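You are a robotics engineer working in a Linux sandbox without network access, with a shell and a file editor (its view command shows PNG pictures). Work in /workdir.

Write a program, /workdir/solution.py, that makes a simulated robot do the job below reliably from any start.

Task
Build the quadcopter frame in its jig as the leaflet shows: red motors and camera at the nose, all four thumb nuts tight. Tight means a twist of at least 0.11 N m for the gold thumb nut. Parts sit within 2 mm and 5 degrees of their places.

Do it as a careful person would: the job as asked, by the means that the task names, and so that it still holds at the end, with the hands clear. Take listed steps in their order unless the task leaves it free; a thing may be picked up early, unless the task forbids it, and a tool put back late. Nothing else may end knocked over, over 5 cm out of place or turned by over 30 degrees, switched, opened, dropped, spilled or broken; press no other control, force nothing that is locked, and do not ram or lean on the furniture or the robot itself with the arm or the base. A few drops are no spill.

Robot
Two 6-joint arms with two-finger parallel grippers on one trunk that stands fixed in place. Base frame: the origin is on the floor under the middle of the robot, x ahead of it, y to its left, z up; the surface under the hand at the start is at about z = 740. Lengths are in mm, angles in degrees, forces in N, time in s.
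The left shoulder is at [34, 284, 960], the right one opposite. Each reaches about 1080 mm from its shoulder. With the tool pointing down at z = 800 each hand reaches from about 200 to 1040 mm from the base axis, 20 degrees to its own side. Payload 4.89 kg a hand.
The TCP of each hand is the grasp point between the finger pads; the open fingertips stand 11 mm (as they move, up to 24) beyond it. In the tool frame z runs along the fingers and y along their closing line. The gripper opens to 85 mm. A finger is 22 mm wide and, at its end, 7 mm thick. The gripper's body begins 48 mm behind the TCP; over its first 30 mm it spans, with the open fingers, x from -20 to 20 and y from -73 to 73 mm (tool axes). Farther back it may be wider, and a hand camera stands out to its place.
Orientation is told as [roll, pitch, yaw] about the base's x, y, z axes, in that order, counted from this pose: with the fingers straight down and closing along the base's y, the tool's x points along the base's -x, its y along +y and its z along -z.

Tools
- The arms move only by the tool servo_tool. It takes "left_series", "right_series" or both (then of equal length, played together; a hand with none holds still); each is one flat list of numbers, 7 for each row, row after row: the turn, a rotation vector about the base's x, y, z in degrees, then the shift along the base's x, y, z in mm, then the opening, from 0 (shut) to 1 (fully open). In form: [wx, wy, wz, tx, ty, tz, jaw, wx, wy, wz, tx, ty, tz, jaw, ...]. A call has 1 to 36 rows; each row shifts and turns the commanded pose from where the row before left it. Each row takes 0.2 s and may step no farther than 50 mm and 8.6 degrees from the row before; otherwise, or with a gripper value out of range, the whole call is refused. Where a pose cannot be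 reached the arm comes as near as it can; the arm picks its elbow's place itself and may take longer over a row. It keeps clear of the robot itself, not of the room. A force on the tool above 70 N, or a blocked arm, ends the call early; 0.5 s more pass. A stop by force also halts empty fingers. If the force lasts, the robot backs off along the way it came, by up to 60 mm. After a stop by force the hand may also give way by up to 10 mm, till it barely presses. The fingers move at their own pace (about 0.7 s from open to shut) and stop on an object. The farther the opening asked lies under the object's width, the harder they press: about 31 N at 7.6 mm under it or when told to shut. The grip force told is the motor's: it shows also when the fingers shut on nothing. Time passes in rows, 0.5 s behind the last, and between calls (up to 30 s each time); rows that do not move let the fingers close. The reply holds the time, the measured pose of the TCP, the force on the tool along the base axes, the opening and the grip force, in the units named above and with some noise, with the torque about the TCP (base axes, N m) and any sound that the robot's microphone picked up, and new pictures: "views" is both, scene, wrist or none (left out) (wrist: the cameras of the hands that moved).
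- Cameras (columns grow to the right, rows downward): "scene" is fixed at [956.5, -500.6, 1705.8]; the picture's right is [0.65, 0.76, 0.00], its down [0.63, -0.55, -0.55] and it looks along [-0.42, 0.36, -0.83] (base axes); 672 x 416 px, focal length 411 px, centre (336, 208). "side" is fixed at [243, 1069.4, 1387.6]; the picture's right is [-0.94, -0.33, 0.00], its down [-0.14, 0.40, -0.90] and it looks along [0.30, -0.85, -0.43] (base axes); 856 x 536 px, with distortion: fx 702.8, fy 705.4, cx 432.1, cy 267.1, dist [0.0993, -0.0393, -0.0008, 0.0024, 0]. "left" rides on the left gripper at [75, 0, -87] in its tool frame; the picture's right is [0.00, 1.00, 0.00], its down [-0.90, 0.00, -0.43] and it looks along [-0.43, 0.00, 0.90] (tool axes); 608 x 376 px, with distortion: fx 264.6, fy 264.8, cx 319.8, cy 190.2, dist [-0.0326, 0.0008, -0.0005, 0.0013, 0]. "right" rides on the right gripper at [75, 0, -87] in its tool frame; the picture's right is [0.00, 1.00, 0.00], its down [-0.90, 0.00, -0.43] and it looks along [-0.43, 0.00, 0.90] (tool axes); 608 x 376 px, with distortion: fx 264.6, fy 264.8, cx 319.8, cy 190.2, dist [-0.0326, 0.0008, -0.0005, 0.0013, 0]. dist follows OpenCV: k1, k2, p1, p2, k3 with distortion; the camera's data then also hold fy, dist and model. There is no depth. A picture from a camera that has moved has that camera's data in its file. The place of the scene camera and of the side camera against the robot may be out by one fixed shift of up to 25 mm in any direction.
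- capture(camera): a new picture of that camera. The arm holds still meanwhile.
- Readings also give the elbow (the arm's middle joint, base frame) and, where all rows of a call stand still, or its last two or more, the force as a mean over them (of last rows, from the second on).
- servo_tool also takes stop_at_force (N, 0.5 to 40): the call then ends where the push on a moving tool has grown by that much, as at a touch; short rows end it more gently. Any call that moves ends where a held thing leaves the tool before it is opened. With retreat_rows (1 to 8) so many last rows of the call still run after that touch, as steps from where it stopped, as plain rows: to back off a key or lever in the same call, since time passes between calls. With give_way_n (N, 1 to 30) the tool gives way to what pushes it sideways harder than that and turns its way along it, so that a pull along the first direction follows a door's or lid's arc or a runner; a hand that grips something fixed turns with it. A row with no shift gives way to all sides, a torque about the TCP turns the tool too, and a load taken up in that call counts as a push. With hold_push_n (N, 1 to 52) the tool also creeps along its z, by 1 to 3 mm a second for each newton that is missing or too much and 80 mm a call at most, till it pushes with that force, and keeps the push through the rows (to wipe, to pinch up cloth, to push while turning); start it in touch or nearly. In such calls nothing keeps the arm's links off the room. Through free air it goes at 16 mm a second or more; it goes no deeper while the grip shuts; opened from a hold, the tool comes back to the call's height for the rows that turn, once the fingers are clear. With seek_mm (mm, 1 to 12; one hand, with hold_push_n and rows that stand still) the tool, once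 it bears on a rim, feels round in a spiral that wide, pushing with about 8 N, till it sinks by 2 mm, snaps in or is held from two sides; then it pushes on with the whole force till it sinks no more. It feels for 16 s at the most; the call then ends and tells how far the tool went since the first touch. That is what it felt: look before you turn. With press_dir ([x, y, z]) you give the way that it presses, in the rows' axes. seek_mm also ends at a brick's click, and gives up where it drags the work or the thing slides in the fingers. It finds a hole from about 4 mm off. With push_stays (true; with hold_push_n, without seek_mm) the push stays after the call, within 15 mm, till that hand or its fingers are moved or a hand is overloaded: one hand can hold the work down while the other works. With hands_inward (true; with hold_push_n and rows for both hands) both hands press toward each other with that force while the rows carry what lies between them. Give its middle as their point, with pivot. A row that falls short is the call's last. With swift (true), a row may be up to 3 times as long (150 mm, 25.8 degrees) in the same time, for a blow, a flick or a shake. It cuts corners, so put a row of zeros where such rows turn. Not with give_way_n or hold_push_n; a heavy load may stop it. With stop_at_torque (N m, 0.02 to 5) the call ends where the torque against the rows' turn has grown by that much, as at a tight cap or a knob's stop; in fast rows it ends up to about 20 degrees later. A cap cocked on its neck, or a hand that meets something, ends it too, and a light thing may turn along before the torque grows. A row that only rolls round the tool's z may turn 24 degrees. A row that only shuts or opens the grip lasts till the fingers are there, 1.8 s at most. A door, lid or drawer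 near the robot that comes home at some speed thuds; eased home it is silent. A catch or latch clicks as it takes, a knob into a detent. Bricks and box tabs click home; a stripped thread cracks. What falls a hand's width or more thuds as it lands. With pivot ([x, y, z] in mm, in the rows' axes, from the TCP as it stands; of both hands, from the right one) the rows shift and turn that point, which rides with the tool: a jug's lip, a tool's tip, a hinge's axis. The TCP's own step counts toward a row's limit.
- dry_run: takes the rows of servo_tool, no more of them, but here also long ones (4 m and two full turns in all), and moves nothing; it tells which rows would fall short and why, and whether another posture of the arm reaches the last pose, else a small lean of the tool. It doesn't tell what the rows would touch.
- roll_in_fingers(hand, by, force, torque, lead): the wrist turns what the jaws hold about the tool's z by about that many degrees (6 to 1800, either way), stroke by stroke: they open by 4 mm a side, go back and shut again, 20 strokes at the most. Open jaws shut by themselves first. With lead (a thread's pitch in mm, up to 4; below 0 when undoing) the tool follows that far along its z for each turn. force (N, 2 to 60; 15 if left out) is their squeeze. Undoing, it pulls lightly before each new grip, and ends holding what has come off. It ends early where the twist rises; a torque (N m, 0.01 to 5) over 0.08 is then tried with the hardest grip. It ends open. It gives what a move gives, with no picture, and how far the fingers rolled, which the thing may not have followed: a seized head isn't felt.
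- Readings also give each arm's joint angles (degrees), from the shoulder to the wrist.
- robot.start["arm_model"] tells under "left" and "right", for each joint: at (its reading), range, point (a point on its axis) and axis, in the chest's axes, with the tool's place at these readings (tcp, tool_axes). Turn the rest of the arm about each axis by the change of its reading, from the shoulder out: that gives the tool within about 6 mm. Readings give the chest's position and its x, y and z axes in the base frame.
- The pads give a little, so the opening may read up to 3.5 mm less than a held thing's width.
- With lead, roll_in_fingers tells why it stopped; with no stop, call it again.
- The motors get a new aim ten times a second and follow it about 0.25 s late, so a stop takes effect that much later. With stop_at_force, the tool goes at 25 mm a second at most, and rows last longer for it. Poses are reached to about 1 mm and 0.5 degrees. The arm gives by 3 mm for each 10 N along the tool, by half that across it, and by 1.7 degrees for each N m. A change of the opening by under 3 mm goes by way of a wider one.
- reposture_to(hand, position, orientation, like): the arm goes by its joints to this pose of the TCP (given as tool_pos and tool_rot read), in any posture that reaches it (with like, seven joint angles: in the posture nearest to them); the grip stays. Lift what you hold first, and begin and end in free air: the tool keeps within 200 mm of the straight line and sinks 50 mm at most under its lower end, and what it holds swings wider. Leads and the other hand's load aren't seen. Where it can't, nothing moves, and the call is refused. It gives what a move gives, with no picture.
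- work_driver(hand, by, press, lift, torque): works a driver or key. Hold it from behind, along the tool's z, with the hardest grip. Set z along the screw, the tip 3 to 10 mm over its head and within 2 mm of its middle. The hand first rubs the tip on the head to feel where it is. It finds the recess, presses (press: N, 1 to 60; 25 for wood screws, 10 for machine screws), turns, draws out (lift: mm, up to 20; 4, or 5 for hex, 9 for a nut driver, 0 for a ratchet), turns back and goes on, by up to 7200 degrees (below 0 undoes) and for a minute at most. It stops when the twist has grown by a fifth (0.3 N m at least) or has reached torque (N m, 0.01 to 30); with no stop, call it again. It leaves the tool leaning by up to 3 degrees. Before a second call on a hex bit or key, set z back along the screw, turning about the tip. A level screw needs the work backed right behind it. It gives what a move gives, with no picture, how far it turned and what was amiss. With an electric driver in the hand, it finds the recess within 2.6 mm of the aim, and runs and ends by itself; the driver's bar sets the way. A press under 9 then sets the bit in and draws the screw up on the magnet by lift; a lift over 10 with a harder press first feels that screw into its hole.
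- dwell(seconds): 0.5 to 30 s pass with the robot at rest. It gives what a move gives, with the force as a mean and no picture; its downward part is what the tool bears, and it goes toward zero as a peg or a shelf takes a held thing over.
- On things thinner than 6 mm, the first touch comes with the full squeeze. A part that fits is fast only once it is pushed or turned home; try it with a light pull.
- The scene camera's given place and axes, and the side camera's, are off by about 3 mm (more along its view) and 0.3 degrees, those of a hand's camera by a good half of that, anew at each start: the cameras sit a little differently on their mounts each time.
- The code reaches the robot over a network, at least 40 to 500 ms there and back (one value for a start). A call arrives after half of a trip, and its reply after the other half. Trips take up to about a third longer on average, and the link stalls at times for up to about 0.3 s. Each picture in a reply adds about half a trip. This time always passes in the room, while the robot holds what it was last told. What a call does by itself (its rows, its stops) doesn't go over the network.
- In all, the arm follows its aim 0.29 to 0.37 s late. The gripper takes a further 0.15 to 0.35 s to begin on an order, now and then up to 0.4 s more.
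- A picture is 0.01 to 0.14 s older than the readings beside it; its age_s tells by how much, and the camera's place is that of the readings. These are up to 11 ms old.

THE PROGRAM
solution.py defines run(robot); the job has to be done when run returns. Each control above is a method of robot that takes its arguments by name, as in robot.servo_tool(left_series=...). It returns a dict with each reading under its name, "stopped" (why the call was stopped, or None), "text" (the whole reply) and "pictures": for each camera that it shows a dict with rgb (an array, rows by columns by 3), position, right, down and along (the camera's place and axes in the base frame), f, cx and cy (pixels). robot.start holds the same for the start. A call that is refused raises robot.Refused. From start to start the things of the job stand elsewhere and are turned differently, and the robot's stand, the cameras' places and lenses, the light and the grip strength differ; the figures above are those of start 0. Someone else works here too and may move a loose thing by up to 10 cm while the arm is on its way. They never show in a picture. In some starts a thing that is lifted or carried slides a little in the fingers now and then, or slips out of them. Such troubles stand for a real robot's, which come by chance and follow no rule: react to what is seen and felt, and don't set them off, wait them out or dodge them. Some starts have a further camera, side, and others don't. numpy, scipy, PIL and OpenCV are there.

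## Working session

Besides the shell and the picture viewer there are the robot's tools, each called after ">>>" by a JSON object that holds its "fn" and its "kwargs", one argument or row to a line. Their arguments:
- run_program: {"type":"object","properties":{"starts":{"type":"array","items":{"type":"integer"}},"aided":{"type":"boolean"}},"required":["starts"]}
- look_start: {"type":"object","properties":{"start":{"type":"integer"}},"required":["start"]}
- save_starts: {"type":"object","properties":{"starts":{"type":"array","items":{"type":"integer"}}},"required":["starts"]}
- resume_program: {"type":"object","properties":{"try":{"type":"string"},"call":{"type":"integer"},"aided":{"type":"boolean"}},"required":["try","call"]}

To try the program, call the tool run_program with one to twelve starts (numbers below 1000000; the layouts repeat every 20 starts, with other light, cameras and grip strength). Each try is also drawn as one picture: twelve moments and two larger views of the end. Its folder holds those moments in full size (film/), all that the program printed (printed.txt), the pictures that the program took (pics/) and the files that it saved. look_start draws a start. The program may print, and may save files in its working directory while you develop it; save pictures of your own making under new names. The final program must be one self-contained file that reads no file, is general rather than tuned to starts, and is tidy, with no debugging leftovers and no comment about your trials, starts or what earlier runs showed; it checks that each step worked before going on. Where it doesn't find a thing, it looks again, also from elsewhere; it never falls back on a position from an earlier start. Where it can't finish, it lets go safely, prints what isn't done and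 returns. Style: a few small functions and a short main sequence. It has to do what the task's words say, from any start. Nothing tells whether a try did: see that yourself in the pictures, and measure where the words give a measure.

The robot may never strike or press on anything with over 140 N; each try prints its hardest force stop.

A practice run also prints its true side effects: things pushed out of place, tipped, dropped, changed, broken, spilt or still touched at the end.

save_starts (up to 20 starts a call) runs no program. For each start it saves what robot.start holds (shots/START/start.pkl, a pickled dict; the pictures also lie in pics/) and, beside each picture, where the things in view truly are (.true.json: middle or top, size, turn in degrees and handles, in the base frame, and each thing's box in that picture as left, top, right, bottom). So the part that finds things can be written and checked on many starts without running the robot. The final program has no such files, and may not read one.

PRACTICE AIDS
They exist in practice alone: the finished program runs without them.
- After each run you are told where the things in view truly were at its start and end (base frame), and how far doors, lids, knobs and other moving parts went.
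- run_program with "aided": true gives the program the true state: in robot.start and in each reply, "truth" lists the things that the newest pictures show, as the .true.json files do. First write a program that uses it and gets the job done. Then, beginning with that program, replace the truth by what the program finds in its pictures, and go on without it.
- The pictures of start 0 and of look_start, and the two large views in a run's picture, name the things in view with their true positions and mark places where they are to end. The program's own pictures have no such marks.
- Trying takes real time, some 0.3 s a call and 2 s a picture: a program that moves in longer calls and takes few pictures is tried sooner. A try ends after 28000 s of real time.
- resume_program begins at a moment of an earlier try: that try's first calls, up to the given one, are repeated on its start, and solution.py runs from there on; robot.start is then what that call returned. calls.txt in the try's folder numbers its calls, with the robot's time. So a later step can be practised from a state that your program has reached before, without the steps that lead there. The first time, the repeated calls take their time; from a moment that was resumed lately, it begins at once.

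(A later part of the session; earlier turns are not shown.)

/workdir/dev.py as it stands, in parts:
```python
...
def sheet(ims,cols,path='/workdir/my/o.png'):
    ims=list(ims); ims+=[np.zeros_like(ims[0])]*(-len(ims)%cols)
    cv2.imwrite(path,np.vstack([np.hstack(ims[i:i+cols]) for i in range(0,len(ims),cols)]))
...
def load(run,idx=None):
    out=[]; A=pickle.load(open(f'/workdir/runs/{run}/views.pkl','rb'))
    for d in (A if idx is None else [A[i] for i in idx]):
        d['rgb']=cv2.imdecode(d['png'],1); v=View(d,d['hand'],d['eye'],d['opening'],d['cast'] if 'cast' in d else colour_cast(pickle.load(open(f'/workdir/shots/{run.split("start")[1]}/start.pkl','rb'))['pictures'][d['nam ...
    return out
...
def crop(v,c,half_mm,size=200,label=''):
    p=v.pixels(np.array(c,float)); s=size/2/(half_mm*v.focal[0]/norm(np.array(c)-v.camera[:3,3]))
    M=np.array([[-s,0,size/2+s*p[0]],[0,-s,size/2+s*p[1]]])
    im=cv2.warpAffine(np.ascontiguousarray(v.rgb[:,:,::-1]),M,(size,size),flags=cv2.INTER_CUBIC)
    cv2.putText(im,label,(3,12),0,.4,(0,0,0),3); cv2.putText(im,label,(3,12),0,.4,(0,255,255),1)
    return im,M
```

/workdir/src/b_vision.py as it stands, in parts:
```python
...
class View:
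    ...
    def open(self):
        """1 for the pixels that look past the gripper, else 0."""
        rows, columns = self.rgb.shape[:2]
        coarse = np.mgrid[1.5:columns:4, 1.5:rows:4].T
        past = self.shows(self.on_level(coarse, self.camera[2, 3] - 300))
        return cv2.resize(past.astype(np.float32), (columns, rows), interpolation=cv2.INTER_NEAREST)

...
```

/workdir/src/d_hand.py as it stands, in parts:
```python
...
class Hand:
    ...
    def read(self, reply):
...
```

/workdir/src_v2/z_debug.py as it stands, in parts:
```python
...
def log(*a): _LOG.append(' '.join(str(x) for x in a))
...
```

```bash
cd /workdir && python3 - <<'E'
from dev import *
import re
for r in sorted(glob.glob('runs/022_*')):
    t=open(r+'/log.txt').read()
    a=[re.findall(r' n%d d\[0\. 0\. 0\.\] j0 .* M \[.*, (\S+)\]'%n,t) for n in (6,4)]
    if a[0]: print(r[14:],*a[0],'|',*a[1])
ims=[]
for r,i in (('022_start2',119),('022_start9',141),('022_start18',62),('022_start2',88)):
    V=load(r,range(i,i+4)); t=[t for t in V[0].truth if 'camera' in t['name']][0]
    ims+=[crop(v,t['centre'],36,250,f"{r[9:]}.{i} t{t['tilt']}")[0] for v in V]
sheet(ims,4)
E
```

```text
11 0.05 0.08 0.02 0.14 | 0.1 0.06 0.05 0.13
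12 0.13 0.11 0.13 0.15 | 0.14 0.13 0.14 0.13
14 0.09 0.08 0.11 0.12 | 0.11 0.02 0.05 0.04
18 0.08 0.05 0.05 0.1 | 0.15 0.05 0.12 0.08
19 0.09 0.07 0.17 0.08 | 0.1 0.09 0.09 0.16
2 0.03 0.05 0.13 0.06 | 0.08 0.04 0.09 0.11
7 0.01 0.09 0.09 0.05 | 0.07 0.12 0.03 0.09
9 0.09 0.05 0.12 0.12 | 0.14 0.12 0.12 0.12
```

View /workdir/my/o.png

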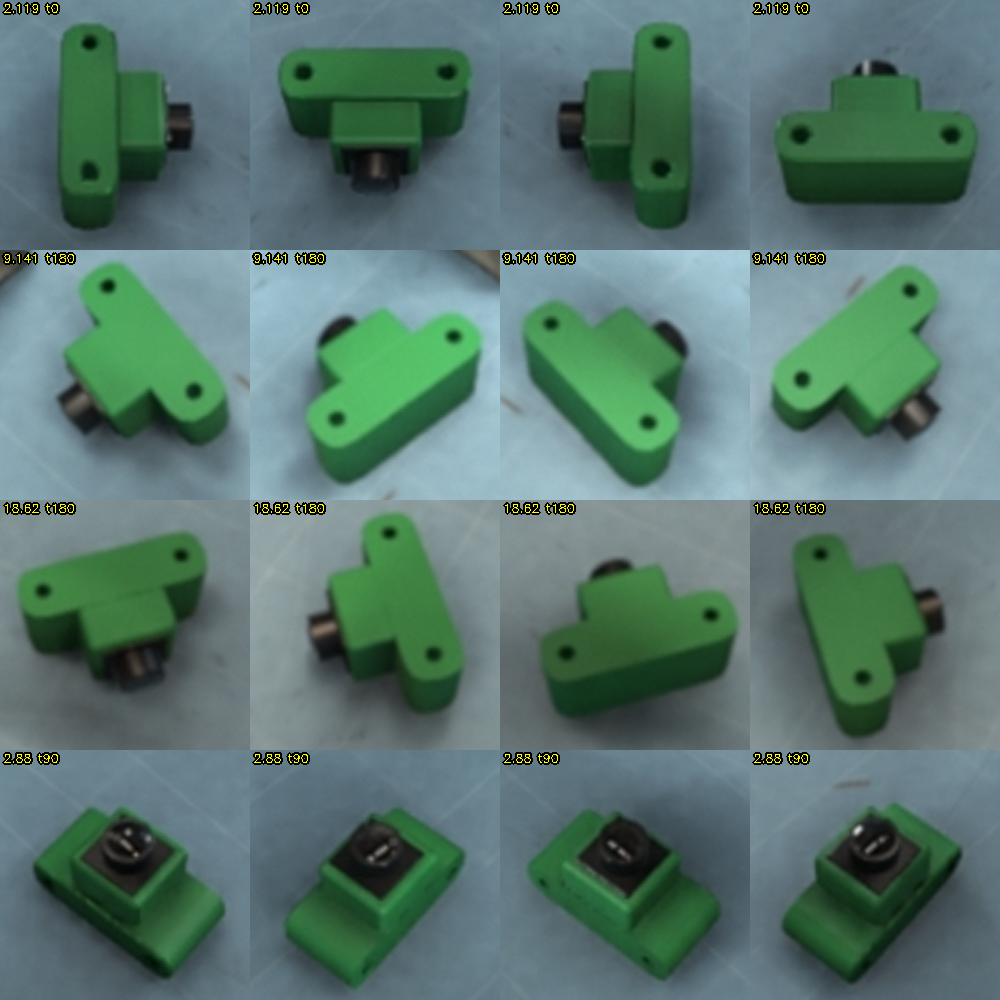

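```bash
cd /workdir; ls; cat mk.sh; wc -l src/*.py; cat src/a_geometry.py src/b_vision.py
```

```text
ba.py
base.py
col.py
dev.py
e1.py
e2.py
ed.py
ex1.py
ex2.py
ex3.py
ex4.py
ex5.py
lc.sh
lg.sh
meas.py
mk.sh
my
pics
refine.py
runs
shots
sm.py
sm.sh
solution.py
src
src_v1
src_v2
start0
t1.py
t10.py
t11.py
t12.py
t13.py
t14.py
t15.py
t2.py
t2b.py
t2c.py
t3.py
t4.py
t5.py
t6.py
t7.py
t8.py
t9.py
tools_layout.py
vis.py
x_drop.py
x_test.py
#!/bin/bash
cd /workdir; cat src/[a-y]_*.py $@ src/z_debug.py > solution.py
  233 src/a_geometry.py
  172 src/b_vision.py
  245 src/c_search.py
  164 src/d_hand.py
  253 src/e_bench.py
  341 src/f_work.py
   37 src/z_debug.py
 1445 total
"""Builds the quadcopter frame in its jig, in the leaflet's order.

Each hand camera is calibrated on the jig. Parts are found by their colours and measured by
fitting their outlines to a picture's edges: on the table, in the fingers and on the frame.
Lengths are in mm, angles in degrees, forces in N; a pose is a 4 x 4 matrix.
"""
from dataclasses import dataclass, replace
from functools import cached_property
from itertools import product

import cv2
import numpy as np
from numpy.linalg import inv, norm
from scipy.optimize import least_squares
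from scipy.spatial import KDTree
from scipy.spatial.transform import Rotation


class Trouble(Exception):
    """A step that could not be done."""


# ---------------------------------------------------------------- poses

UP = np.array([0.0, 0.0, 1.0])


def pose(shift=(0, 0, 0), turn=(0, 0, 0)):
    result = np.eye(4)
    result[:3, :3] = Rotation.from_rotvec(turn, degrees=True).as_matrix()
    result[:3, 3] = shift
    return result


def flat(x=0.0, y=0.0, z=0.0, yaw=0.0):
    return pose((x, y, z), (0, 0, yaw))


def leaning(angle):
    return pose(turn=(0, angle, 0))


def apply(frame, points):
    return np.asarray(points, float) @ frame[:3, :3].T + frame[:3, 3]


def turn_of(frame):
    return Rotation.from_matrix(frame[:3, :3]).as_rotvec(degrees=True)


def yaw_of(frame):
    return np.degrees(np.arctan2(frame[1, 0], frame[0, 0]))


def tilt_of(frame):
    return np.degrees(np.arccos(np.clip(frame[2, 2], -1, 1)))


def at_height(frame, z):
    return flat(z=z - frame[2, 3]) @ frame


def blend(one, other, share):
    """A pose between two that are turned much alike."""
    mixed = one + share * (other - one)
    return pose(mixed[:3, 3], turn_of(mixed))


def apart(one, other):
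    """The level distance between two poses."""
    return norm(one[:2, 3] - other[:2, 3])


def unlike(one, other):
    """How far two poses differ, in mm; a degree counts about as much as a millimetre."""
    return norm((one - other) * (40, 40, 40, 1))


def wrap(angle):
    return (angle + 180) % 360 - 180


def unit(vectors):
    return vectors / (norm(vectors, axis=-1, keepdims=True) + 1e-9)


# ---------------------------------------------------------------- shapes

def polygon(corners, rounding=0.3):
    """An anticlockwise outline with rounded corners."""
    corners = np.array(corners, float)
    before = corners + rounding * unit(np.roll(corners, 1, 0) - corners)
    after = corners + rounding * unit(np.roll(corners, -1, 0) - corners)
    t = np.linspace(0, 1, 7)[:, None, None]
    curves = (1 - t) ** 2 * before + 2 * t * (1 - t) * corners + t ** 2 * after
    return curves.transpose(1, 0, 2).reshape(-1, 2)


def mirrored(upper, rounding=0.3):
    """An outline given by its half at y > 0, in the order of rising x."""
    return polygon([(x, -y) for x, y in upper] + upper[::-1], rounding)


def oblong(x0, x1, half_width, rounding=0.3, y=0.0):
    return mirrored([(x0, half_width), (x1, half_width)], rounding) + (0, y)


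def disc(x, y, radius):
    angles = np.linspace(0, 2 * np.pi, 36, endpoint=False)
    return np.c_[x + radius * np.cos(angles), y + radius * np.sin(angles)]


@dataclass
class Prism:
    """An upright piece of a shape, or a hole in it. Its rim is sampled every `step` mm."""
    outline: np.ndarray
    bottom: float
    top: float
    step: float = 1.5
    hole: bool = False

    def rim(self):
        """Rows of x, y, the normal toward the air, bottom and top."""
        ring = np.vstack([self.outline, self.outline[:1]])
        run = np.r_[0, np.cumsum(norm(np.diff(ring, axis=0), axis=1))]
        stations = np.linspace(0, run[-1], int(run[-1] / self.step), endpoint=False)
        behind, here, ahead = (
            np.stack([np.interp((stations + lead) % run[-1], run, axis) for axis in ring.T], 1)
            for lead in (-0.4, 0, 0.4))
        normals = unit(ahead - behind)[:, ::-1] * ((-1, 1) if self.hole else (1, -1))
        return np.c_[here, normals, np.tile((self.bottom, self.top), (len(here), 1))]


class Shape:
    """A rigid thing made of prisms, listed from the bottom up."""
    CELLS_PER_MM = 4

    def __init__(self, *prisms):
        rims = [prism.rim() for prism in prisms]
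        self.rims = np.vstack(rims)
        self.next_rims = np.vstack([np.roll(rim, -1, 0) for rim in rims])
        self.corners = np.vstack([self.rims[:, [0, 1, 4]], self.rims[:, [0, 1, 5]]])
        outlines = np.vstack([prism.outline for prism in prisms])
        self.origin = outlines.min(0) - 1
        self.tops = np.full(self.cells(outlines.max(0) + 1)[::-1], -1e3, np.float32)
        self.bottoms = np.zeros_like(self.tops)
        for upper, lower in zip(prisms, prisms[::-1]):
            cv2.fillPoly(self.tops, [self.cells(upper.outline)], -1e3 if upper.hole else upper.top)
            cv2.fillPoly(self.bottoms, [self.cells(lower.outline)], lower.bottom)

    def cells(self, points):
        return np.round((points[..., :2] - self.origin) * self.CELLS_PER_MM).astype(np.int32)

    def holds(self, points):
        """Which points lie inside the shape."""
        cells = np.clip(self.cells(points), 0, np.array(self.tops.shape[::-1]) - 1)
        index, z = (cells[..., 1], cells[..., 0]), points[..., 2]
        return (self.bottoms[index] <= z) & (z <= self.tops[index])

    @cached_property
    def skin(self):
        """Points on the rims and, every 4 mm, on the top faces."""
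        tops = self.tops[::4 * self.CELLS_PER_MM, ::4 * self.CELLS_PER_MM].T
        faces = np.c_[self.origin + 4 * np.argwhere(tops >= 0), tops[tops >= 0]]
        return np.vstack([self.corners, faces])

    def edges(self, eye):
        """Points and directions of the edges seen from the point `eye`."""
        facing, next_facing = (((eye[:2] - rims[:, :2]) * rims[:, 2:4]).sum(1) > 0
                               for rims in (self.rims, self.next_rims))
        lower, upper = np.split(self.corners, 2)
        middle, half = (upper + lower) / 2, (upper - lower) / 2
        toward = np.sign(eye - middle) * UP
        near, far = middle + toward * half, middle - toward * half
        outward = np.c_[self.rims[:, 2:4], np.zeros(len(near))]
        level = np.cross(UP, outward)
        tall = norm(unit(near - eye) - unit(far - eye), axis=1) > 0.025
        groups = [(near, level, ~facing | tall), (far, level, facing)]
        groups += [(middle + share * half, toward, tall & (facing != next_facing))
                   for share in (-0.6, -0.2, 0.2, 0.6)]
        points, along, beside = np.split(np.vstack(
            [np.c_[points, along, points + 0.5 * outward + 0.2 * toward][chosen]
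             for points, along, chosen in groups]), 3, axis=1)
        rays = beside[:, None] + unit(eye - beside)[:, None] * np.arange(0, 45, 1.5)[:, None]
        seen = ~self.holds(rays).any(1)
        return points[seen], along[seen]


CORNERS = [(1, 1), (1, -1), (-1, 1), (-1, -1)]
STUDS = [(38 * sx, 20 * sy) for sx, sy in CORNERS]


def holes(places, bottom, top, radius=2.4):
    return [Prism(disc(x, y, radius), bottom, top, 1.0, hole=True) for x, y in places]


# The jig's frame lies on the table under its middle, with x toward the tail.
JIG = Shape(
    Prism(oblong(-137, 137, 137), 0, 10, 12),
    Prism(oblong(-72, 72, 35), 10, 20, np.inf),
    Prism(mirrored([(-63.5, 7), (-54.8, 40.2), (-44, 43), (-22.4, 25),
                    (22.4, 25), (44, 43), (54.8, 40.2), (63.5, 7)], 5), 20, 22.5, 3),
    Prism(polygon([(-60.5, 0), (-50.9, -12.3), (-50.9, 12.3)]), 23, 23),
    *[Prism(disc(107.45 * sx, 102.6 * sy, 14.9), 10, 22.5, 3) for sx, sy in CORNERS],
    *[Prism(oblong(x - 4.9, x + 4.9, 10.9), 20, 26.3, 2) for x in (-67.4, 67.4)],
    *[Prism(oblong(-12.9, 12.9, 4.9, y=y), 20, 26.3, 2) for y in (-30.35, 30.35)])
ARM = Shape(
    Prism(mirrored([(-8.7, 8), (25.5, 8), (36, 6.5), (86, 6.5), (102.5, 17), (122, 17), (132, 7)],
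                   4), 0, 5.7),
    *holes([(0, 0), (17, 0)], 0, 5.7),
    Prism(oblong(39.3, 47, 4.9, 1), 6, 9.5, 1.0),
    Prism(oblong(66.5, 78, 6.5), 6, 7.5, np.inf),
    Prism(disc(112.8, 0, 16.6), 8, 25.8, 3),
    Prism(disc(112.8, 0, 2.8), 25.8, 41, np.inf))
STACK = Shape(
    Prism(mirrored([(-47, 27), (-26.2, 27), (-18, 22.4), (18, 22.4), (26.2, 27), (47, 27)], 4), 0, 2),
    *holes(STUDS, 0, 2),
    Prism(oblong(-19.8, 19.8, 19.8, 4), 18.5, 19.5),
    *[Prism(oblong(x - 2.3, x + 2.3, 4.9), 19.5, 22.7) for x in (-16, 16)])
DECK = Shape(
    Prism(oblong(-46.9, 46.9, 26.9, 6), 0, 2.2),
    *holes(STUDS, 0, 2.2),
    Prism(oblong(-25, 25, 15), 2.2, 3.7))
MOUNT_BAR = [Prism(oblong(-7.9, 7.9, 26.8, 6.8), 0.5, 25.5), *holes([(0, 20), (0, -20)], 0, 25.5)]
CAMERA_MOUNT = Shape(
    Prism(oblong(20, 28, 6), 7, 17, np.inf), Prism(oblong(6, 21, 12, 1.5), 0.7, 23.2), *MOUNT_BAR)
TAIL_MOUNT = Shape(
    Prism(oblong(6, 32, 13.2, 2), 2, 19.5), Prism(oblong(12.5, 29.7, 8.5), 19.5, 24.4), *MOUNT_BAR)
NUT = Shape(Prism(disc(0, 0, 7.25), 1, 11.6, 1.0), *holes([(0, 0)], 0, 11.6, 2.2))
NUT_MOUTH = Shape(*holes([(0, 0)], 11.6, 11.6, 2.3))
# The leaflet leans back from the middle of its front edge; it is taken as a solid wedge.
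LEAFLET_WIDTH = 420.0
LEAFLET = Shape(*[Prism(oblong(x, 193, LEAFLET_WIDTH / 2), 0, 2 * x, 10) for x in range(0, 136, 5)])


# ---------------------------------------------------------------- measuring in pictures

OPPONENT_COLOURS = np.array([[0.33, 0.34, 0.33], [0.7, -0.7, 0], [0.45, 0.45, -0.9]], np.float32)
MAT_TINT = -0.18 - 0.1j


def tip_depth(opening):
    """How far the fingertips reach beyond the TCP: they swing on their links."""
    return np.sqrt(57.1 ** 2 - (opening / 2 - 4.9) ** 2) - 32.7


def gripper_boxes(opening):
    """The gripper as boxes (low corner, high corner) in the hand's frame, z upward."""
    half, tip = opening / 2, -tip_depth(opening)
    side = [((-12, half - 0.5, tip - 0.5), (12, half + 9, tip + 40)),
            ((-9, half + 7, tip + 7), (9, half + 17, tip + 40)),
            ((-21, half - 3, tip + 34), (21, half + 36, 60)),
            ((-21, half - 22, tip + 45), (21, half + 36, 60))]
    other_side = [((a[0], -b[1], a[2]), (b[0], -a[1], b[2])) for a, b in side]
    return np.array(side + other_side + [((-32, -45, 44), (32, 45, 80))])


def sample(image, pixels):
    """The image's values at a 2-D array of pixels."""
    pixels = pixels.astype(np.float32)
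    return cv2.remap(image, pixels[..., 0], pixels[..., 1], cv2.INTER_CUBIC,
                     borderMode=cv2.BORDER_REPLICATE)


def tints_of(rgb):
    """Colours as complex numbers that don't change with brightness; the angle is the hue."""
    red, green, blue = np.moveaxis(np.log(cv2.GaussianBlur(rgb + 6.0, (0, 0), 0.7)), -1, 0)
    return red - green + 1j * (green - blue)


def colour_cast(rgb):
    """The tint that grey has in this picture, judged by the blue mat."""
    tints = tints_of(rgb)[rgb[..., 1] > 90]
    warmth = tints.real + tints.imag
    mat = tints[warmth < np.percentile(warmth, 15) + 0.1]
    return complex(np.median(mat.real), np.median(mat.imag)) - MAT_TINT


class View:
    """A hand camera's picture, with the hand's pose and opening and the camera's pose on it."""

    def __init__(self, picture, hand, eye, opening, cast):
        self.rgb, self.hand, self.eye, self.opening = picture["rgb"], hand, eye, opening
        self.focal = np.array([picture["f"], picture.get("fy", picture["f"])])
        self.centre = np.array([picture["cx"], picture["cy"]])
        self.dist = picture.get("dist", np.zeros(5))
        self.opponent = cv2.GaussianBlur(self.rgb @ OPPONENT_COLOURS.T, (0, 0), 0.7)
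        self.tints = tints_of(self.rgb) - cast

    @property
    def camera(self):
        return self.hand @ self.eye

    def distort(self, ideal):
        k1, k2, p1, p2, k3 = self.dist
        x, y = ideal[..., 0], ideal[..., 1]
        r = x * x + y * y
        gain = 1 + r * (k1 + r * (k2 + r * k3))
        return np.stack([x * gain + 2 * p1 * x * y + p2 * (r + 2 * x * x),
                         y * gain + 2 * p2 * x * y + p1 * (r + 2 * y * y)], -1)

    def pixels(self, points):
        local = apply(inv(self.camera), points)
        ideal = np.clip(local[..., :2] / np.maximum(local[..., 2:], 1), -2, 2)
        return self.distort(ideal) * self.focal + self.centre

    def on_level(self, pixels, z):
        """Where the pixels' rays meet the height z."""
        ideal = seen = (np.asarray(pixels, float) - self.centre) / self.focal
        for _ in range(6):
            ideal = ideal + seen - self.distort(ideal)
        rays = ideal @ self.camera[:3, :2].T + self.camera[:3, 2]
        return self.camera[:3, 3] + rays * (z - self.camera[2, 3]) / np.minimum(rays[..., 2:], -0.05)

    def shows(self, points):
        """Which points lie inside the picture and not behind the gripper."""
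        pixels = self.pixels(points)
        inside = ((pixels > 3) & (pixels < np.array(self.rgb.shape[1::-1]) - 4)).all(-1)
        rays = apply(inv(self.hand), points) - self.eye[:3, 3] + 1e-9
        for box in gripper_boxes(self.opening):
            cuts = (box - self.eye[:3, 3]) / rays[..., None, :]
            inside &= np.maximum(cuts.min(-2).max(-1), 0) >= np.minimum(cuts.max(-2).min(-1), 1)
        return inside

    @cached_property
    def open(self):
        """1 for the pixels that look past the gripper, else 0."""
        rows, columns = self.rgb.shape[:2]
        coarse = np.mgrid[1.5:columns:4, 1.5:rows:4].T
        past = self.shows(self.on_level(coarse, self.camera[2, 3] - 300))
        return cv2.resize(past.astype(np.float32), (columns, rows), interpolation=cv2.INTER_NEAREST)

    @cached_property
    def edge_field(self):
        """Each pixel's edge as a vector: up to 1 long, at twice the angle of the edge's normal."""
        slope = cv2.Sobel(self.opponent, -1, 1, 0) + 1j * cv2.Sobel(self.opponent, -1, 0, 1)
        field = ((slope / 8) ** 2).sum(-1)
        field *= self.open / (np.abs(field) + 30)
        return np.dstack([field.real, field.imag])

    def outline(self, shape, where):
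        """The shape's visible edge points, their pixels, and the edges' normals in the picture."""
        points, along = shape.edges((inv(where) @ self.camera)[:3, 3])
        shown = self.shows(apply(where, points))
        points, along = points[shown], along[shown]
        pixels = self.pixels(apply(where, points))
        ahead = self.pixels(apply(where, points + 0.1 * along))
        return points, pixels, unit(ahead - pixels)[:, ::-1] * (1, -1)

    def edges_near(self, pixels, normals, reach):
        """The distance along each normal to the likeliest edge in reach; NaN where there is none."""
        if not len(pixels):
            return np.zeros(0)
        steps = np.arange(-reach - 1, reach + 1.1, 0.5)
        profiles = sample(self.opponent, pixels[:, None] + normals[:, None] * steps[:, None])
        slope = norm(profiles[:, 2:] - profiles[:, :-2], axis=-1)
        before, here, after = slope[:, :-2], slope[:, 1:-1], slope[:, 2:]
        steps = steps[2:-2]
        peak = (here >= before) & (here > after) & (here > 2.5 + 0.025 * profiles[:, 2:-2, 0])
        best = np.arange(len(pixels)), (peak * here * np.exp(-0.7 * (steps / reach) ** 2)).argmax(1)
        fine = 0.25 * (before - after) / np.minimum(before - 2 * here + after, -1e-6)
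        return np.where(peak[best], steps[best[1]] + fine[best], np.nan)

    def support(self, shape, where):
        """The share of the shape's visible outline that lies on edges."""
        _, pixels, normals = self.outline(shape, where)
        return np.sum(np.abs(self.edges_near(pixels, normals, 2)) < 1) / max(len(pixels), 30)


def fit_edges(views, shape, place, spread, reaches):
    """The values for which place(values) lays the shape on the views' edges.

    Each value is expected within about its `spread` of zero.
    """
    spread = np.array(spread, float)
    scaled = np.zeros(len(spread))
    for reach in reaches:
        where, matches = place(scaled * spread), []
        for view in views:
            points, pixels, normals = view.outline(shape, where)
            offsets = view.edges_near(pixels, normals, reach)
            found = np.isfinite(offsets)
            targets = pixels + normals * offsets[:, None]
            matches.append((view, points[found], targets[found], normals[found]))

        def misfit(trial):
            moved = place(trial * spread)
            errors = np.concatenate([((view.pixels(apply(moved, points)) - targets) * normals).sum(1)
                                     for view, points, targets, normals in matches])
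            softened = np.sign(errors) * np.sqrt(np.log1p((4 * errors / reach) ** 2)) * reach / 4
            return np.r_[softened, trial]

        scaled = least_squares(misfit, scaled, method="lm", ftol=1e-4).x
    return scaled * spread


def measure(views, shape, guess, spread, pivot=(0, 0, 0)):
    """A shape's pose and its support. `spread` frees shifts, and turns about a point of it."""
    middle = pose(apply(guess, pivot))

    def place(values):
        return middle @ pose(values[:3], values[3:]) @ inv(middle) @ guess

    where = place(fit_edges(views, shape, place, spread, (5, 4, 3, 2, 2)))
    return where, np.mean([view.support(shape, where) for view in views])
```

```bash
cd /workdir; cat src/c_search.py src/d_hand.py
```

```text
# ---------------------------------------------------------------- searching in pictures

TABLE = 740.0
LEVEL, ANY_WAY = (5, 5, 0.02, 0.02, 0.02, 5), (5, 5, 5, 10, 10, 10)


@dataclass
class Colour:
    """A range of hues and of their strength."""
    hues: tuple
    least: float
    most: float = np.inf

    def mask(self, view):
        low, high = self.hues
        hue, strength = np.angle(view.tints, deg=True), np.abs(view.tints)
        inside = ((hue - low) % 360 <= high - low) & (self.least <= strength) & (strength < self.most)
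        return (inside & (view.opponent[..., 0] > 25)) * view.open


RED, ORANGE, GOLD = Colour((-25, 20), 0.25), Colour((30, 62), 0.55), Colour((64, 105), 0.2)
GREEN, BLUE = Colour((110, 170), 0.15), Colour((212, 255), 0.3)
WOOD, GREY = Colour((42, 70), 0.22, 0.65), Colour((0, 360), 0, 0.1)


@dataclass(eq=False)
class Grip:
    """The hand's pose in a part's frame, the width gripped, and how far the pads overlap it."""
    where: np.ndarray
    width: float
    overlap: float = 8.0


def from_above(width, tips, yaws, x=0.0):
    """Upright grips with the fingertips at the height `tips`."""
    return [Grip(flat(x, 0, tips + tip_depth(width), yaw), width) for yaw in yaws]


def from_all_round(width, middle, yaws):
    """Grips at any lean that close on a point, with the pads' middles or their corners."""
    for yaw, lean in product(yaws, range(-180, 180, 15)):
        for aside, depth in product((-6, 0, 6), (1, 4, 8)):
            where = flat(*middle, yaw) @ leaning(lean) @ pose((aside, 0, tip_depth(width) - depth))
            yield Grip(where, width, min(depth, 11 - abs(aside)))


@dataclass(eq=False)
class Kind:
    """A sort of part. Its mark is a round patch of colour; `turns` leave its shape the same.

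    It is fitted with one of its `grips`, and set upright with one of its `pinches`.
    """
    name: str
    shape: Shape
    colour: Colour
    mark: tuple
    mark_radius: float
    grips: list
    pinches: list
    turns: tuple = (0,)


ACROSS, ALONG, ANY_TURN = (0, 180), (90, 270), tuple(range(0, 360, 15))
ARM_PLUG = (43, 0, 9)
BAR_PINCHES = [(54, (0, 0, 13), ACROSS), (16, (0, 21, 13), ALONG), (16, (0, -21, 13), ALONG)]
RED_ARM = Kind("red motor arm", ARM, RED, (113, 0, 18), 18, from_above(13, 1, [0], 58),
               [(13, (64, 0, 3), ACROSS), (33, (113, 0, 18), ANY_TURN[::2])])
BLUE_ARM = replace(RED_ARM, name="blue motor arm", colour=BLUE)
FLIGHT_STACK = Kind("flight stack", STACK, GREEN, (0, 0, 19), 21, from_above(40, 5, ACROSS),
                    [(40, (0, 0, 14), ACROSS + ALONG), (54, (37, 0, 1), ACROSS),
                     (54, (-37, 0, 1), ACROSS)], ACROSS)
CAMERA = Kind("camera mount", CAMERA_MOUNT, GREEN, (4, 0, 14), 22, from_above(54, 11, ACROSS),
              [(36, (10, 0, 12), ALONG), *BAR_PINCHES])
TAIL = Kind("tail mount", TAIL_MOUNT, ORANGE, (6, 0, 14), 24, from_above(54, 11, ACROSS),
            [(40, (12, 0, 11), ALONG), *BAR_PINCHES])
TOP_DECK = Kind("top deck", DECK, GREY, (0, 0, 3), 32,
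                from_above(54, -6, ACROSS) + from_above(54, 0.3, ACROSS),
                [(54, (x, 0, 1), ACROSS) for x in (-25, 0, 25)], ACROSS)
THUMB_NUT = Kind("thumb nut", NUT, GOLD, (0, 0, 7), 8, from_above(15, 3.5, ANY_TURN),
                 [(15, (0, 0, 6.5), ANY_TURN)], ANY_TURN)
KINDS = [RED_ARM, BLUE_ARM, FLIGHT_STACK, CAMERA, TAIL, TOP_DECK, THUMB_NUT]


def patches(view, colour, radius, z):
    """The middles of the patches of about that radius at the height z."""
    reach = 1.4 * (view.camera[2, 3] - z)
    x, y = np.mgrid[-reach:reach:radius / 4, -reach:reach:radius / 4]
    grid = np.dstack([x + view.camera[0, 3], y + view.camera[1, 3], np.full_like(x, z)])
    coloured = sample(colour.mask(view), view.pixels(grid))
    answer = cv2.GaussianBlur(coloured, (0, 0), 2.4) - cv2.GaussianBlur(coloured, (0, 0), 5.5)
    return grid[(answer > 0.18) & (answer == cv2.dilate(answer, np.ones((11, 11))))]


def largest_patch(view, colour, z, low, high):
    """The corners of a colour's largest patch at the height z, between two corners of an area."""
    rows, columns = view.rgb.shape[:2]
    points = view.on_level(np.mgrid[:columns, :rows].T, z)[..., :2].astype(np.float32)
    mask = (colour.mask(view) * ((low < points) & (points < high)).all(-1)).astype(np.uint8)
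    for operation in (cv2.MORPH_CLOSE, cv2.MORPH_OPEN):
        mask = cv2.morphologyEx(mask, operation, np.ones((3, 3)))
    contours, _ = cv2.findContours(mask, cv2.RETR_EXTERNAL, cv2.CHAIN_APPROX_NONE)
    outlines = [points[contour[:, 0, 1], contour[:, 0, 0]] for contour in contours]
    largest = max(outlines, key=cv2.contourArea, default=points[0, :1])
    return cv2.approxPolyDP(cv2.convexHull(largest), 6, True)[:, 0]


def likely_poses(view, kind, spot):
    """The few level poses, with the part's mark near the spot, that suit the edges best."""
    rims = kind.shape.rims[::len(kind.shape.rims) // 150 + 1]
    points, along = rims[:, [0, 1, 5]] - kind.mark, rims[:, [3, 2, 4]] * (-1, 1, 0)
    yaws = np.arange(0, 360 / len(kind.turns), 200 / norm(points[:, :2], axis=1).max())
    reach = 0.4 * kind.mark_radius * view.focal[0] / norm(spot - view.camera[:3, 3])
    shifts = np.mgrid[-reach:reach:11j, -reach:reach:11j].reshape(2, -1).T
    scores = np.zeros((len(yaws), len(shifts)))
    for score, yaw in zip(scores, yaws):
        pixels = view.pixels(apply(flat(*spot, yaw), points))
        ahead = unit(view.pixels(apply(flat(*spot, yaw), points + along)) - pixels) @ (1, -1j)
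        score[:] = -(sample(view.edge_field, pixels + shifts[:, None]) @ (1, 1j) @ ahead ** 2).real
    best = scores.max(1)
    peaks = np.flatnonzero((best >= np.roll(best, 1)) & (best >= np.roll(best, -1)))
    for turn in peaks[np.argsort(-best[peaks])][:3]:
        if best[turn] > max(0.7 * best.max(), 0.2 * len(points)):
            moved = view.on_level(view.pixels(spot) + shifts[scores[turn].argmax()], spot[2])
            yield flat(*moved, yaws[turn]) @ pose(np.negative(kind.mark))


def likeness(views, kind, count=80):
    """A rating of turns and places of a part's mark, by the colours and edges under its rims."""
    chosen = np.random.default_rng(0).choice(len(kind.shape.corners), count, replace=False)
    points = kind.shape.corners[chosen] - kind.mark
    along = np.tile(kind.shape.rims[:, [3, 2, 4]] * (-1, 1, 0), (2, 1))[chosen]
    maps = []
    for view in views:
        light = view.opponent[..., 0] / np.median(view.opponent[view.open > 0, 0])
        carbon = np.clip(2.4 - 3 * light, 0, 1) * view.open * (kind.shape in (ARM, STACK, DECK))
        layers = np.dstack([np.maximum(carbon, kind.colour.mask(view)), view.edge_field])
        maps.append(cv2.GaussianBlur(layers, (0, 0), 0.7) + cv2.GaussianBlur(layers, (0, 0), 3))

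    def rate(turns, places):
        placed = np.vstack([points, points + along]) @ turns.transpose(0, 2, 1) + places[:, None]
        rating = 0.05 * np.minimum(placed[..., 2].min(1) + 1 - TABLE, 0)
        for view, layers in zip(views, maps):
            pixels, ahead = np.split(view.pixels(placed), 2, axis=1)
            found, direction = sample(layers, pixels), unit(ahead - pixels) @ (1, -1j)
            edges = -(found[..., 1:] @ (1, 1j) * direction ** 2).real
            rating += (found[..., 0] + 2 * edges).mean(1) / len(views)
        return rating

    return rate


def tumbled_poses(views, kind, spot, count=300):
    """Some likely poses of a part that lies any way up, with its mark near the spot."""
    random, rate = np.random.default_rng(0), likeness(views, kind)
    turns = Rotation.random(20 * count, random).as_matrix()
    places = spot + random.normal(0, kind.mark_radius / 6, (len(turns), 3))
    best = np.argsort(-rate(turns, places))[:count]
    turns, places = turns[best], places[best]
    ratings = rate(turns, places)
    levers = norm(np.abs(kind.shape.corners - kind.mark).max(0) * (1 - np.eye(3)), axis=1)
    for step in np.geomspace(0.3, 0.04, 80) * kind.mark_radius:
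        nudges = Rotation.from_rotvec(random.normal(0, step, (count, 3)) / levers).as_matrix()
        moved = places + random.normal(0, step, (count, 3)) * (0.5, 0.5, 1)
        tried = rate(turns @ nudges, moved)
        won = tried > ratings
        turns[won], places[won], ratings[won] = (turns @ nudges)[won], moved[won], tried[won]
    found = []
    for best in np.argsort(-ratings):
        where = pose(places[best], turn_of(turns[best])) @ inv(pose(kind.mark))
        if len(found) < 6 and all(unlike(other @ flat(yaw=turn), where) > 20
                                  for other in found for turn in kind.turns):
            found.append(where)
    return found


@dataclass(eq=False)
class Part:
    """A part as it was seen: its pose, and the share of its outline that the edges bore out."""
    kind: Kind
    where: np.ndarray
    support: float = 1.0

    def points(self):
        return apply(self.where, self.kind.shape.skin)

    def mark(self):
        return apply(self.where, self.kind.mark)


def best_fit(views, kind, guesses, spread=LEVEL):
    """The part as measured from the guess that turns out best."""
    best = Part(kind, np.eye(4), -1.0)
    if kind is THUMB_NUT:
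        spread = (*spread[:5], 0.01)
    for guess in guesses:
        part = Part(kind, *measure(views, kind.shape, guess, spread))
        if part.support > best.support + 0.02:
            best = part
        if part.support > 0.88:
            break
    return best


def stray_part(views, kind, ray, last):
    """A part that lies any way up with its mark on a ray. In doubt it lies as it was last."""
    agreement = sum(sample(kind.colour.mask(view), view.pixels(ray[None]))[0] for view in views)
    spot = np.average(ray, axis=0, weights=agreement ** 6 + 1e-6)
    turns = [turn_of(last)]
    if kind is THUMB_NUT:
        turns = [(0, 0, 0)] + [90 * flat(yaw=yaw)[:3, 0] for yaw in range(0, 360, 30)]
    guesses = [pose(spot, turn) @ inv(pose(kind.mark)) for turn in turns]
    if kind is not THUMB_NUT:
        guesses += tumbled_poses(views, kind, spot)
    fits = [Part(kind, *measure(views, kind.shape, guess, ANY_WAY, kind.mark)) for guess in guesses]
    part = max(fits, key=lambda fit: fit.support + 0.03 * fit.where[:3, 2] @ last[:3, 2])
    if kind is THUMB_NUT and tilt_of(part.where) < 45:
        # A nut that is upside down shows its collar, which stands above the knurled rim.
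        rise = fit_edges(views, NUT_MOUTH, lambda z: part.where @ flat(z=z[0]), [3], (3, 2, 2))
        if rise[0] > 0.5:
            part.where = part.where @ pose((0, 0, 13), (180, 0, 0))
    return part


def jig_in(view, board):
    """The jig's pose, given its board's corners; None unless its edges and red arrow are there."""
    (x, y), _, yaw = cv2.minAreaRect(board)
    for quarter in range(0, 360, 90):
        guess = flat(x, y, TABLE, yaw + quarter)
        where, support = measure([view], JIG, guess, (9, 9, 5, 0.3, 0.3, 5))
        arrow = sample(RED.mask(view), view.pixels(apply(where, [[(-54, -3, 23), (-54, 3, 23)]])))
        if support > 0.65 and arrow.max() > 0.5:
            return flat(*where[:3, 3], yaw_of(where))
    return None


def leaflet_in(view, jig):
    """The middle of the leaflet's front edge, x pointing to its back; None if it isn't seen."""
    corners = largest_patch(view, GREY, jig[2, 3], jig[:2, 3] + (140, -480), jig[:2, 3] + (400, 480))
    for one, other in zip(corners, np.roll(corners, -1, 0)):
        dx, dy = other - one
        if dy < 0 and abs(np.hypot(dx, dy) - LEAFLET_WIDTH) < 25:
            return flat(*(one + other) / 2, jig[2, 3], np.degrees(np.arctan2(dx, -dy)))
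    return None


# ---------------------------------------------------------------- the hands

FULL_OPENING = 85.0
MOST_ROWS = 36
THREAD_PITCH = 0.7
TOOL_LENGTH, WRIST_LINK, ARM_LENGTH = 242.0, 100.0, 813.0
UPPER_HAND = np.array([((-40, -24, 70), (40, 24, 300)), ((-24, -40, 70), (24, 40, 300)),
                       ((-20, -64, 55), (20, 64, 100)), ((-102, -24, 82), (56, 24, 135))])


def camera_pose(picture):
    axes = np.array([picture["right"], picture["down"], picture["along"]]).T
    return pose(picture["position"], turn_of(axes))


def nearest_on(poses, reached):
    """The pose on the way through `poses` that is most like `reached`."""
    between = [blend(a, b, t) for a, b in zip(poses, poses[1:]) for t in np.linspace(0, 1, 21)]
    return min(between, key=lambda one: unlike(one, reached))


def clearance(where, opening, points):
    """How far the points lie outside a hand with that pose and opening."""
    boxes = np.vstack([gripper_boxes(opening), UPPER_HAND])
    local = apply(inv(where), points)[:, None]
    return np.maximum(boxes[:, 0] - local, local - boxes[:, 1]).max(-1).min()


def lowest_point(where, opening):
    """The height of the lowest corner of a hand with that pose and opening."""
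    boxes = np.vstack([gripper_boxes(opening), UPPER_HAND])
    return where[2, 3] + (boxes * where[2, :3]).min(1).sum(1).min()


class Hand:
    """One arm. The hand's frame lies at the TCP, z upward, x away from its camera."""

    def __init__(self, robot, name):
        self.robot, self.name, self.side = robot, name, 1 if name == "left" else -1
        model = robot.start["arm_model"][name]
        self.base = np.add(model["point"][0], robot.start["chest position"])
        self.crank = abs(np.dot(np.subtract(model["tcp"], model["point"][0]), model["axis"][1]))
        self.wrist_limit = model["range"][-1][1] - 1
        self.read(robot.start)
        self.aim, self.jaw = self.pose, FULL_OPENING
        self.jig = self.load = None
        self.eye = self.told_eye = inv(self.pose) @ camera_pose(robot.start["pictures"][name])
        self.cast = colour_cast(robot.start["pictures"][name]["rgb"])

    def read(self, reply):
        turn = Rotation.from_euler("xyz", reply[self.name + "_tool_rot"], degrees=True)
        self.pose = pose(reply[self.name + "_tool_pos"], turn.as_rotvec(degrees=True))
        self.force = np.array(reply[self.name + "_ft_force"])
        self.opening = reply[self.name + "_width"]
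        self.stopped = reply["stopped"] or ("out of reach" in reply["text"] and "out of reach") or ""
        if "left the tool" in self.stopped or self.opening < 3:
            self.load = None

    def look(self):
        picture = self.robot.capture(camera=self.name)["pictures"][self.name]
        hand = camera_pose(picture) @ inv(self.told_eye)
        hand[:3, 3] = self.pose[:3, 3]
        return View(picture, hand, self.eye, self.opening, self.cast)

    def neutral(self, place, up):
        """The hand's pose at that place, with its z along `up` and the last joint at zero."""
        x, y, _ = place + TOOL_LENGTH * up - self.base
        heading = np.arctan2(y, x) + self.side * np.arcsin(self.crank / np.hypot(x, y))
        ahead = unit(np.cross((-np.sin(heading), np.cos(heading), 0), up))
        return np.r_[np.c_[ahead, np.cross(up, ahead), up, place], [[0, 0, 0, 1]]]

    def wrist(self, where):
        """The last joint's angle in that pose."""
        return yaw_of(inv(self.neutral(where[:3, 3], where[:3, 2])) @ where)

    def wrist_joints(self, where):
        """The middles of the three wrist joints, from the hand toward the elbow."""
        last, middle = apply(self.neutral(where[:3, 3], where[:3, 2]),
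                             [(0, 0, TOOL_LENGTH), (-WRIST_LINK, 0, TOOL_LENGTH)])
        outward = unit(np.cross((0, 0, self.side), middle - self.base))
        return np.array([last, middle, middle + self.crank * outward])

    def reaches(self, where):
        return norm(self.wrist_joints(where)[1] - self.base) < np.hypot(ARM_LENGTH, self.crank)

    def within_reach(self, where):
        """The pose drawn toward the shoulder till the arm reaches it."""
        while not self.reaches(where):
            where = flat(*3 * unit(self.base[:2] - where[:2, 3])) @ where
        return where

    def within_wrist(self, where):
        """The pose turned back into the last joint's range."""
        wrist = self.wrist(where)
        return where @ flat(yaw=np.clip(wrist, -self.wrist_limit, self.wrist_limit) - wrist)

    def path(self, start, goal, step=30.0, eased=True, least=1):
        """Poses along the straight way to the goal, turning the way that the wrist allows."""
        first, last = (np.r_[end[:3, 3], end[:3, 2], self.wrist(end)] for end in (start, goal))
        count = max(int(norm((last - first)[:3]) / step) + 1, least)
        while True:
            pace = np.convolve(np.ones(count), np.ones(3 if eased else 1))
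            stages = first + np.outer(np.cumsum(pace) / pace.sum(), last - first)
            poses = [self.neutral(stage[:3], unit(stage[3:6])) @ flat(yaw=stage[6]) for stage in stages]
            turn = max(norm(turn_of(inv(a) @ b)) for a, b in zip([start] + poses, poses))
            if turn < 8.3:
                return poses
            count = int(count * turn / 8.3) + 1

    def play(self, poses, **options):
        """Follows the poses; False if the move was stopped or fell short."""
        for first in range(0, len(poses), MOST_ROWS):
            stages, rows = [self.aim] + poses[first:first + MOST_ROWS], []
            for aim, goal in zip(stages, stages[1:]):
                rows += [*turn_of(goal @ inv(aim)), *(goal - aim)[:3, 3], self.jaw / FULL_OPENING]
            series = {self.name + "_series": [float(value) for value in rows]}
            self.read(self.robot.servo_tool(**series, **options))
            self.aim = nearest_on(stages, self.pose) if self.stopped else stages[-1]
            if unlike(self.aim, self.pose) > 7:
                self.aim, self.stopped = self.pose, self.stopped or "it fell short"
            if self.stopped:
                return False
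        return True

    def go(self, *goals, step=30.0):
        """Moves through free air."""
        goals = [self.within_reach(goal) for goal in goals]
        legs = [(a, b) for a, b in zip([self.aim] + goals, goals) if unlike(a, b) > 0.05]
        if not self.play([stage for a, b in legs for stage in self.path(a, b, step)]):
            raise Trouble(f"the {self.name} hand was stopped: {self.stopped}")

    def ease(self, goal):
        """Comes slowly and exactly to the goal, learning how far the arm stands from its aim."""
        for stages_left in (3, 2, 1, 1, 1, 1):
            way = self.path(self.aim, goal, 1.5, eased=False, least=4 * stages_left)
            if not self.play(way[:len(way) // stages_left], stop_at_force=6):
                raise Trouble(f"the {self.name} hand touched something")
            error = norm((self.pose - self.aim)[:2, 3])
            self.aim = blend(self.aim, self.pose, 0.85 if error > 1.2 else 0.45)
            if stages_left == 1 and error < 0.8:
                break

    def creep(self, goal, step, force):
        """Moves evenly till the goal (True) or a touch (False)."""
        return self.play(self.path(self.aim, goal, step, eased=False), stop_at_force=force)

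    def set_jaw(self, opening):
        self.jaw = opening
        self.play([self.aim])

    def roll(self, by, torque):
        """Turns a nut, stroke by stroke; True if its twist reached the torque."""
        self.read(self.robot.roll_in_fingers(hand=self.name, by=by, torque=torque,
                                             lead=float(np.sign(by) * THREAD_PITCH)))
        self.aim, self.jaw = self.pose, self.opening
        log("ROLL", by, torque, self.stopped)
        return "rose to the torque" in self.stopped

    def feel(self, surface, reach):
        """The height at which the fingertips stop, going up to `reach` below a surface."""
        self.creep(flat(z=tip_depth(self.jaw) - reach) @ surface, 0.8, 4)
        return self.pose[2, 3] - tip_depth(self.opening)
```

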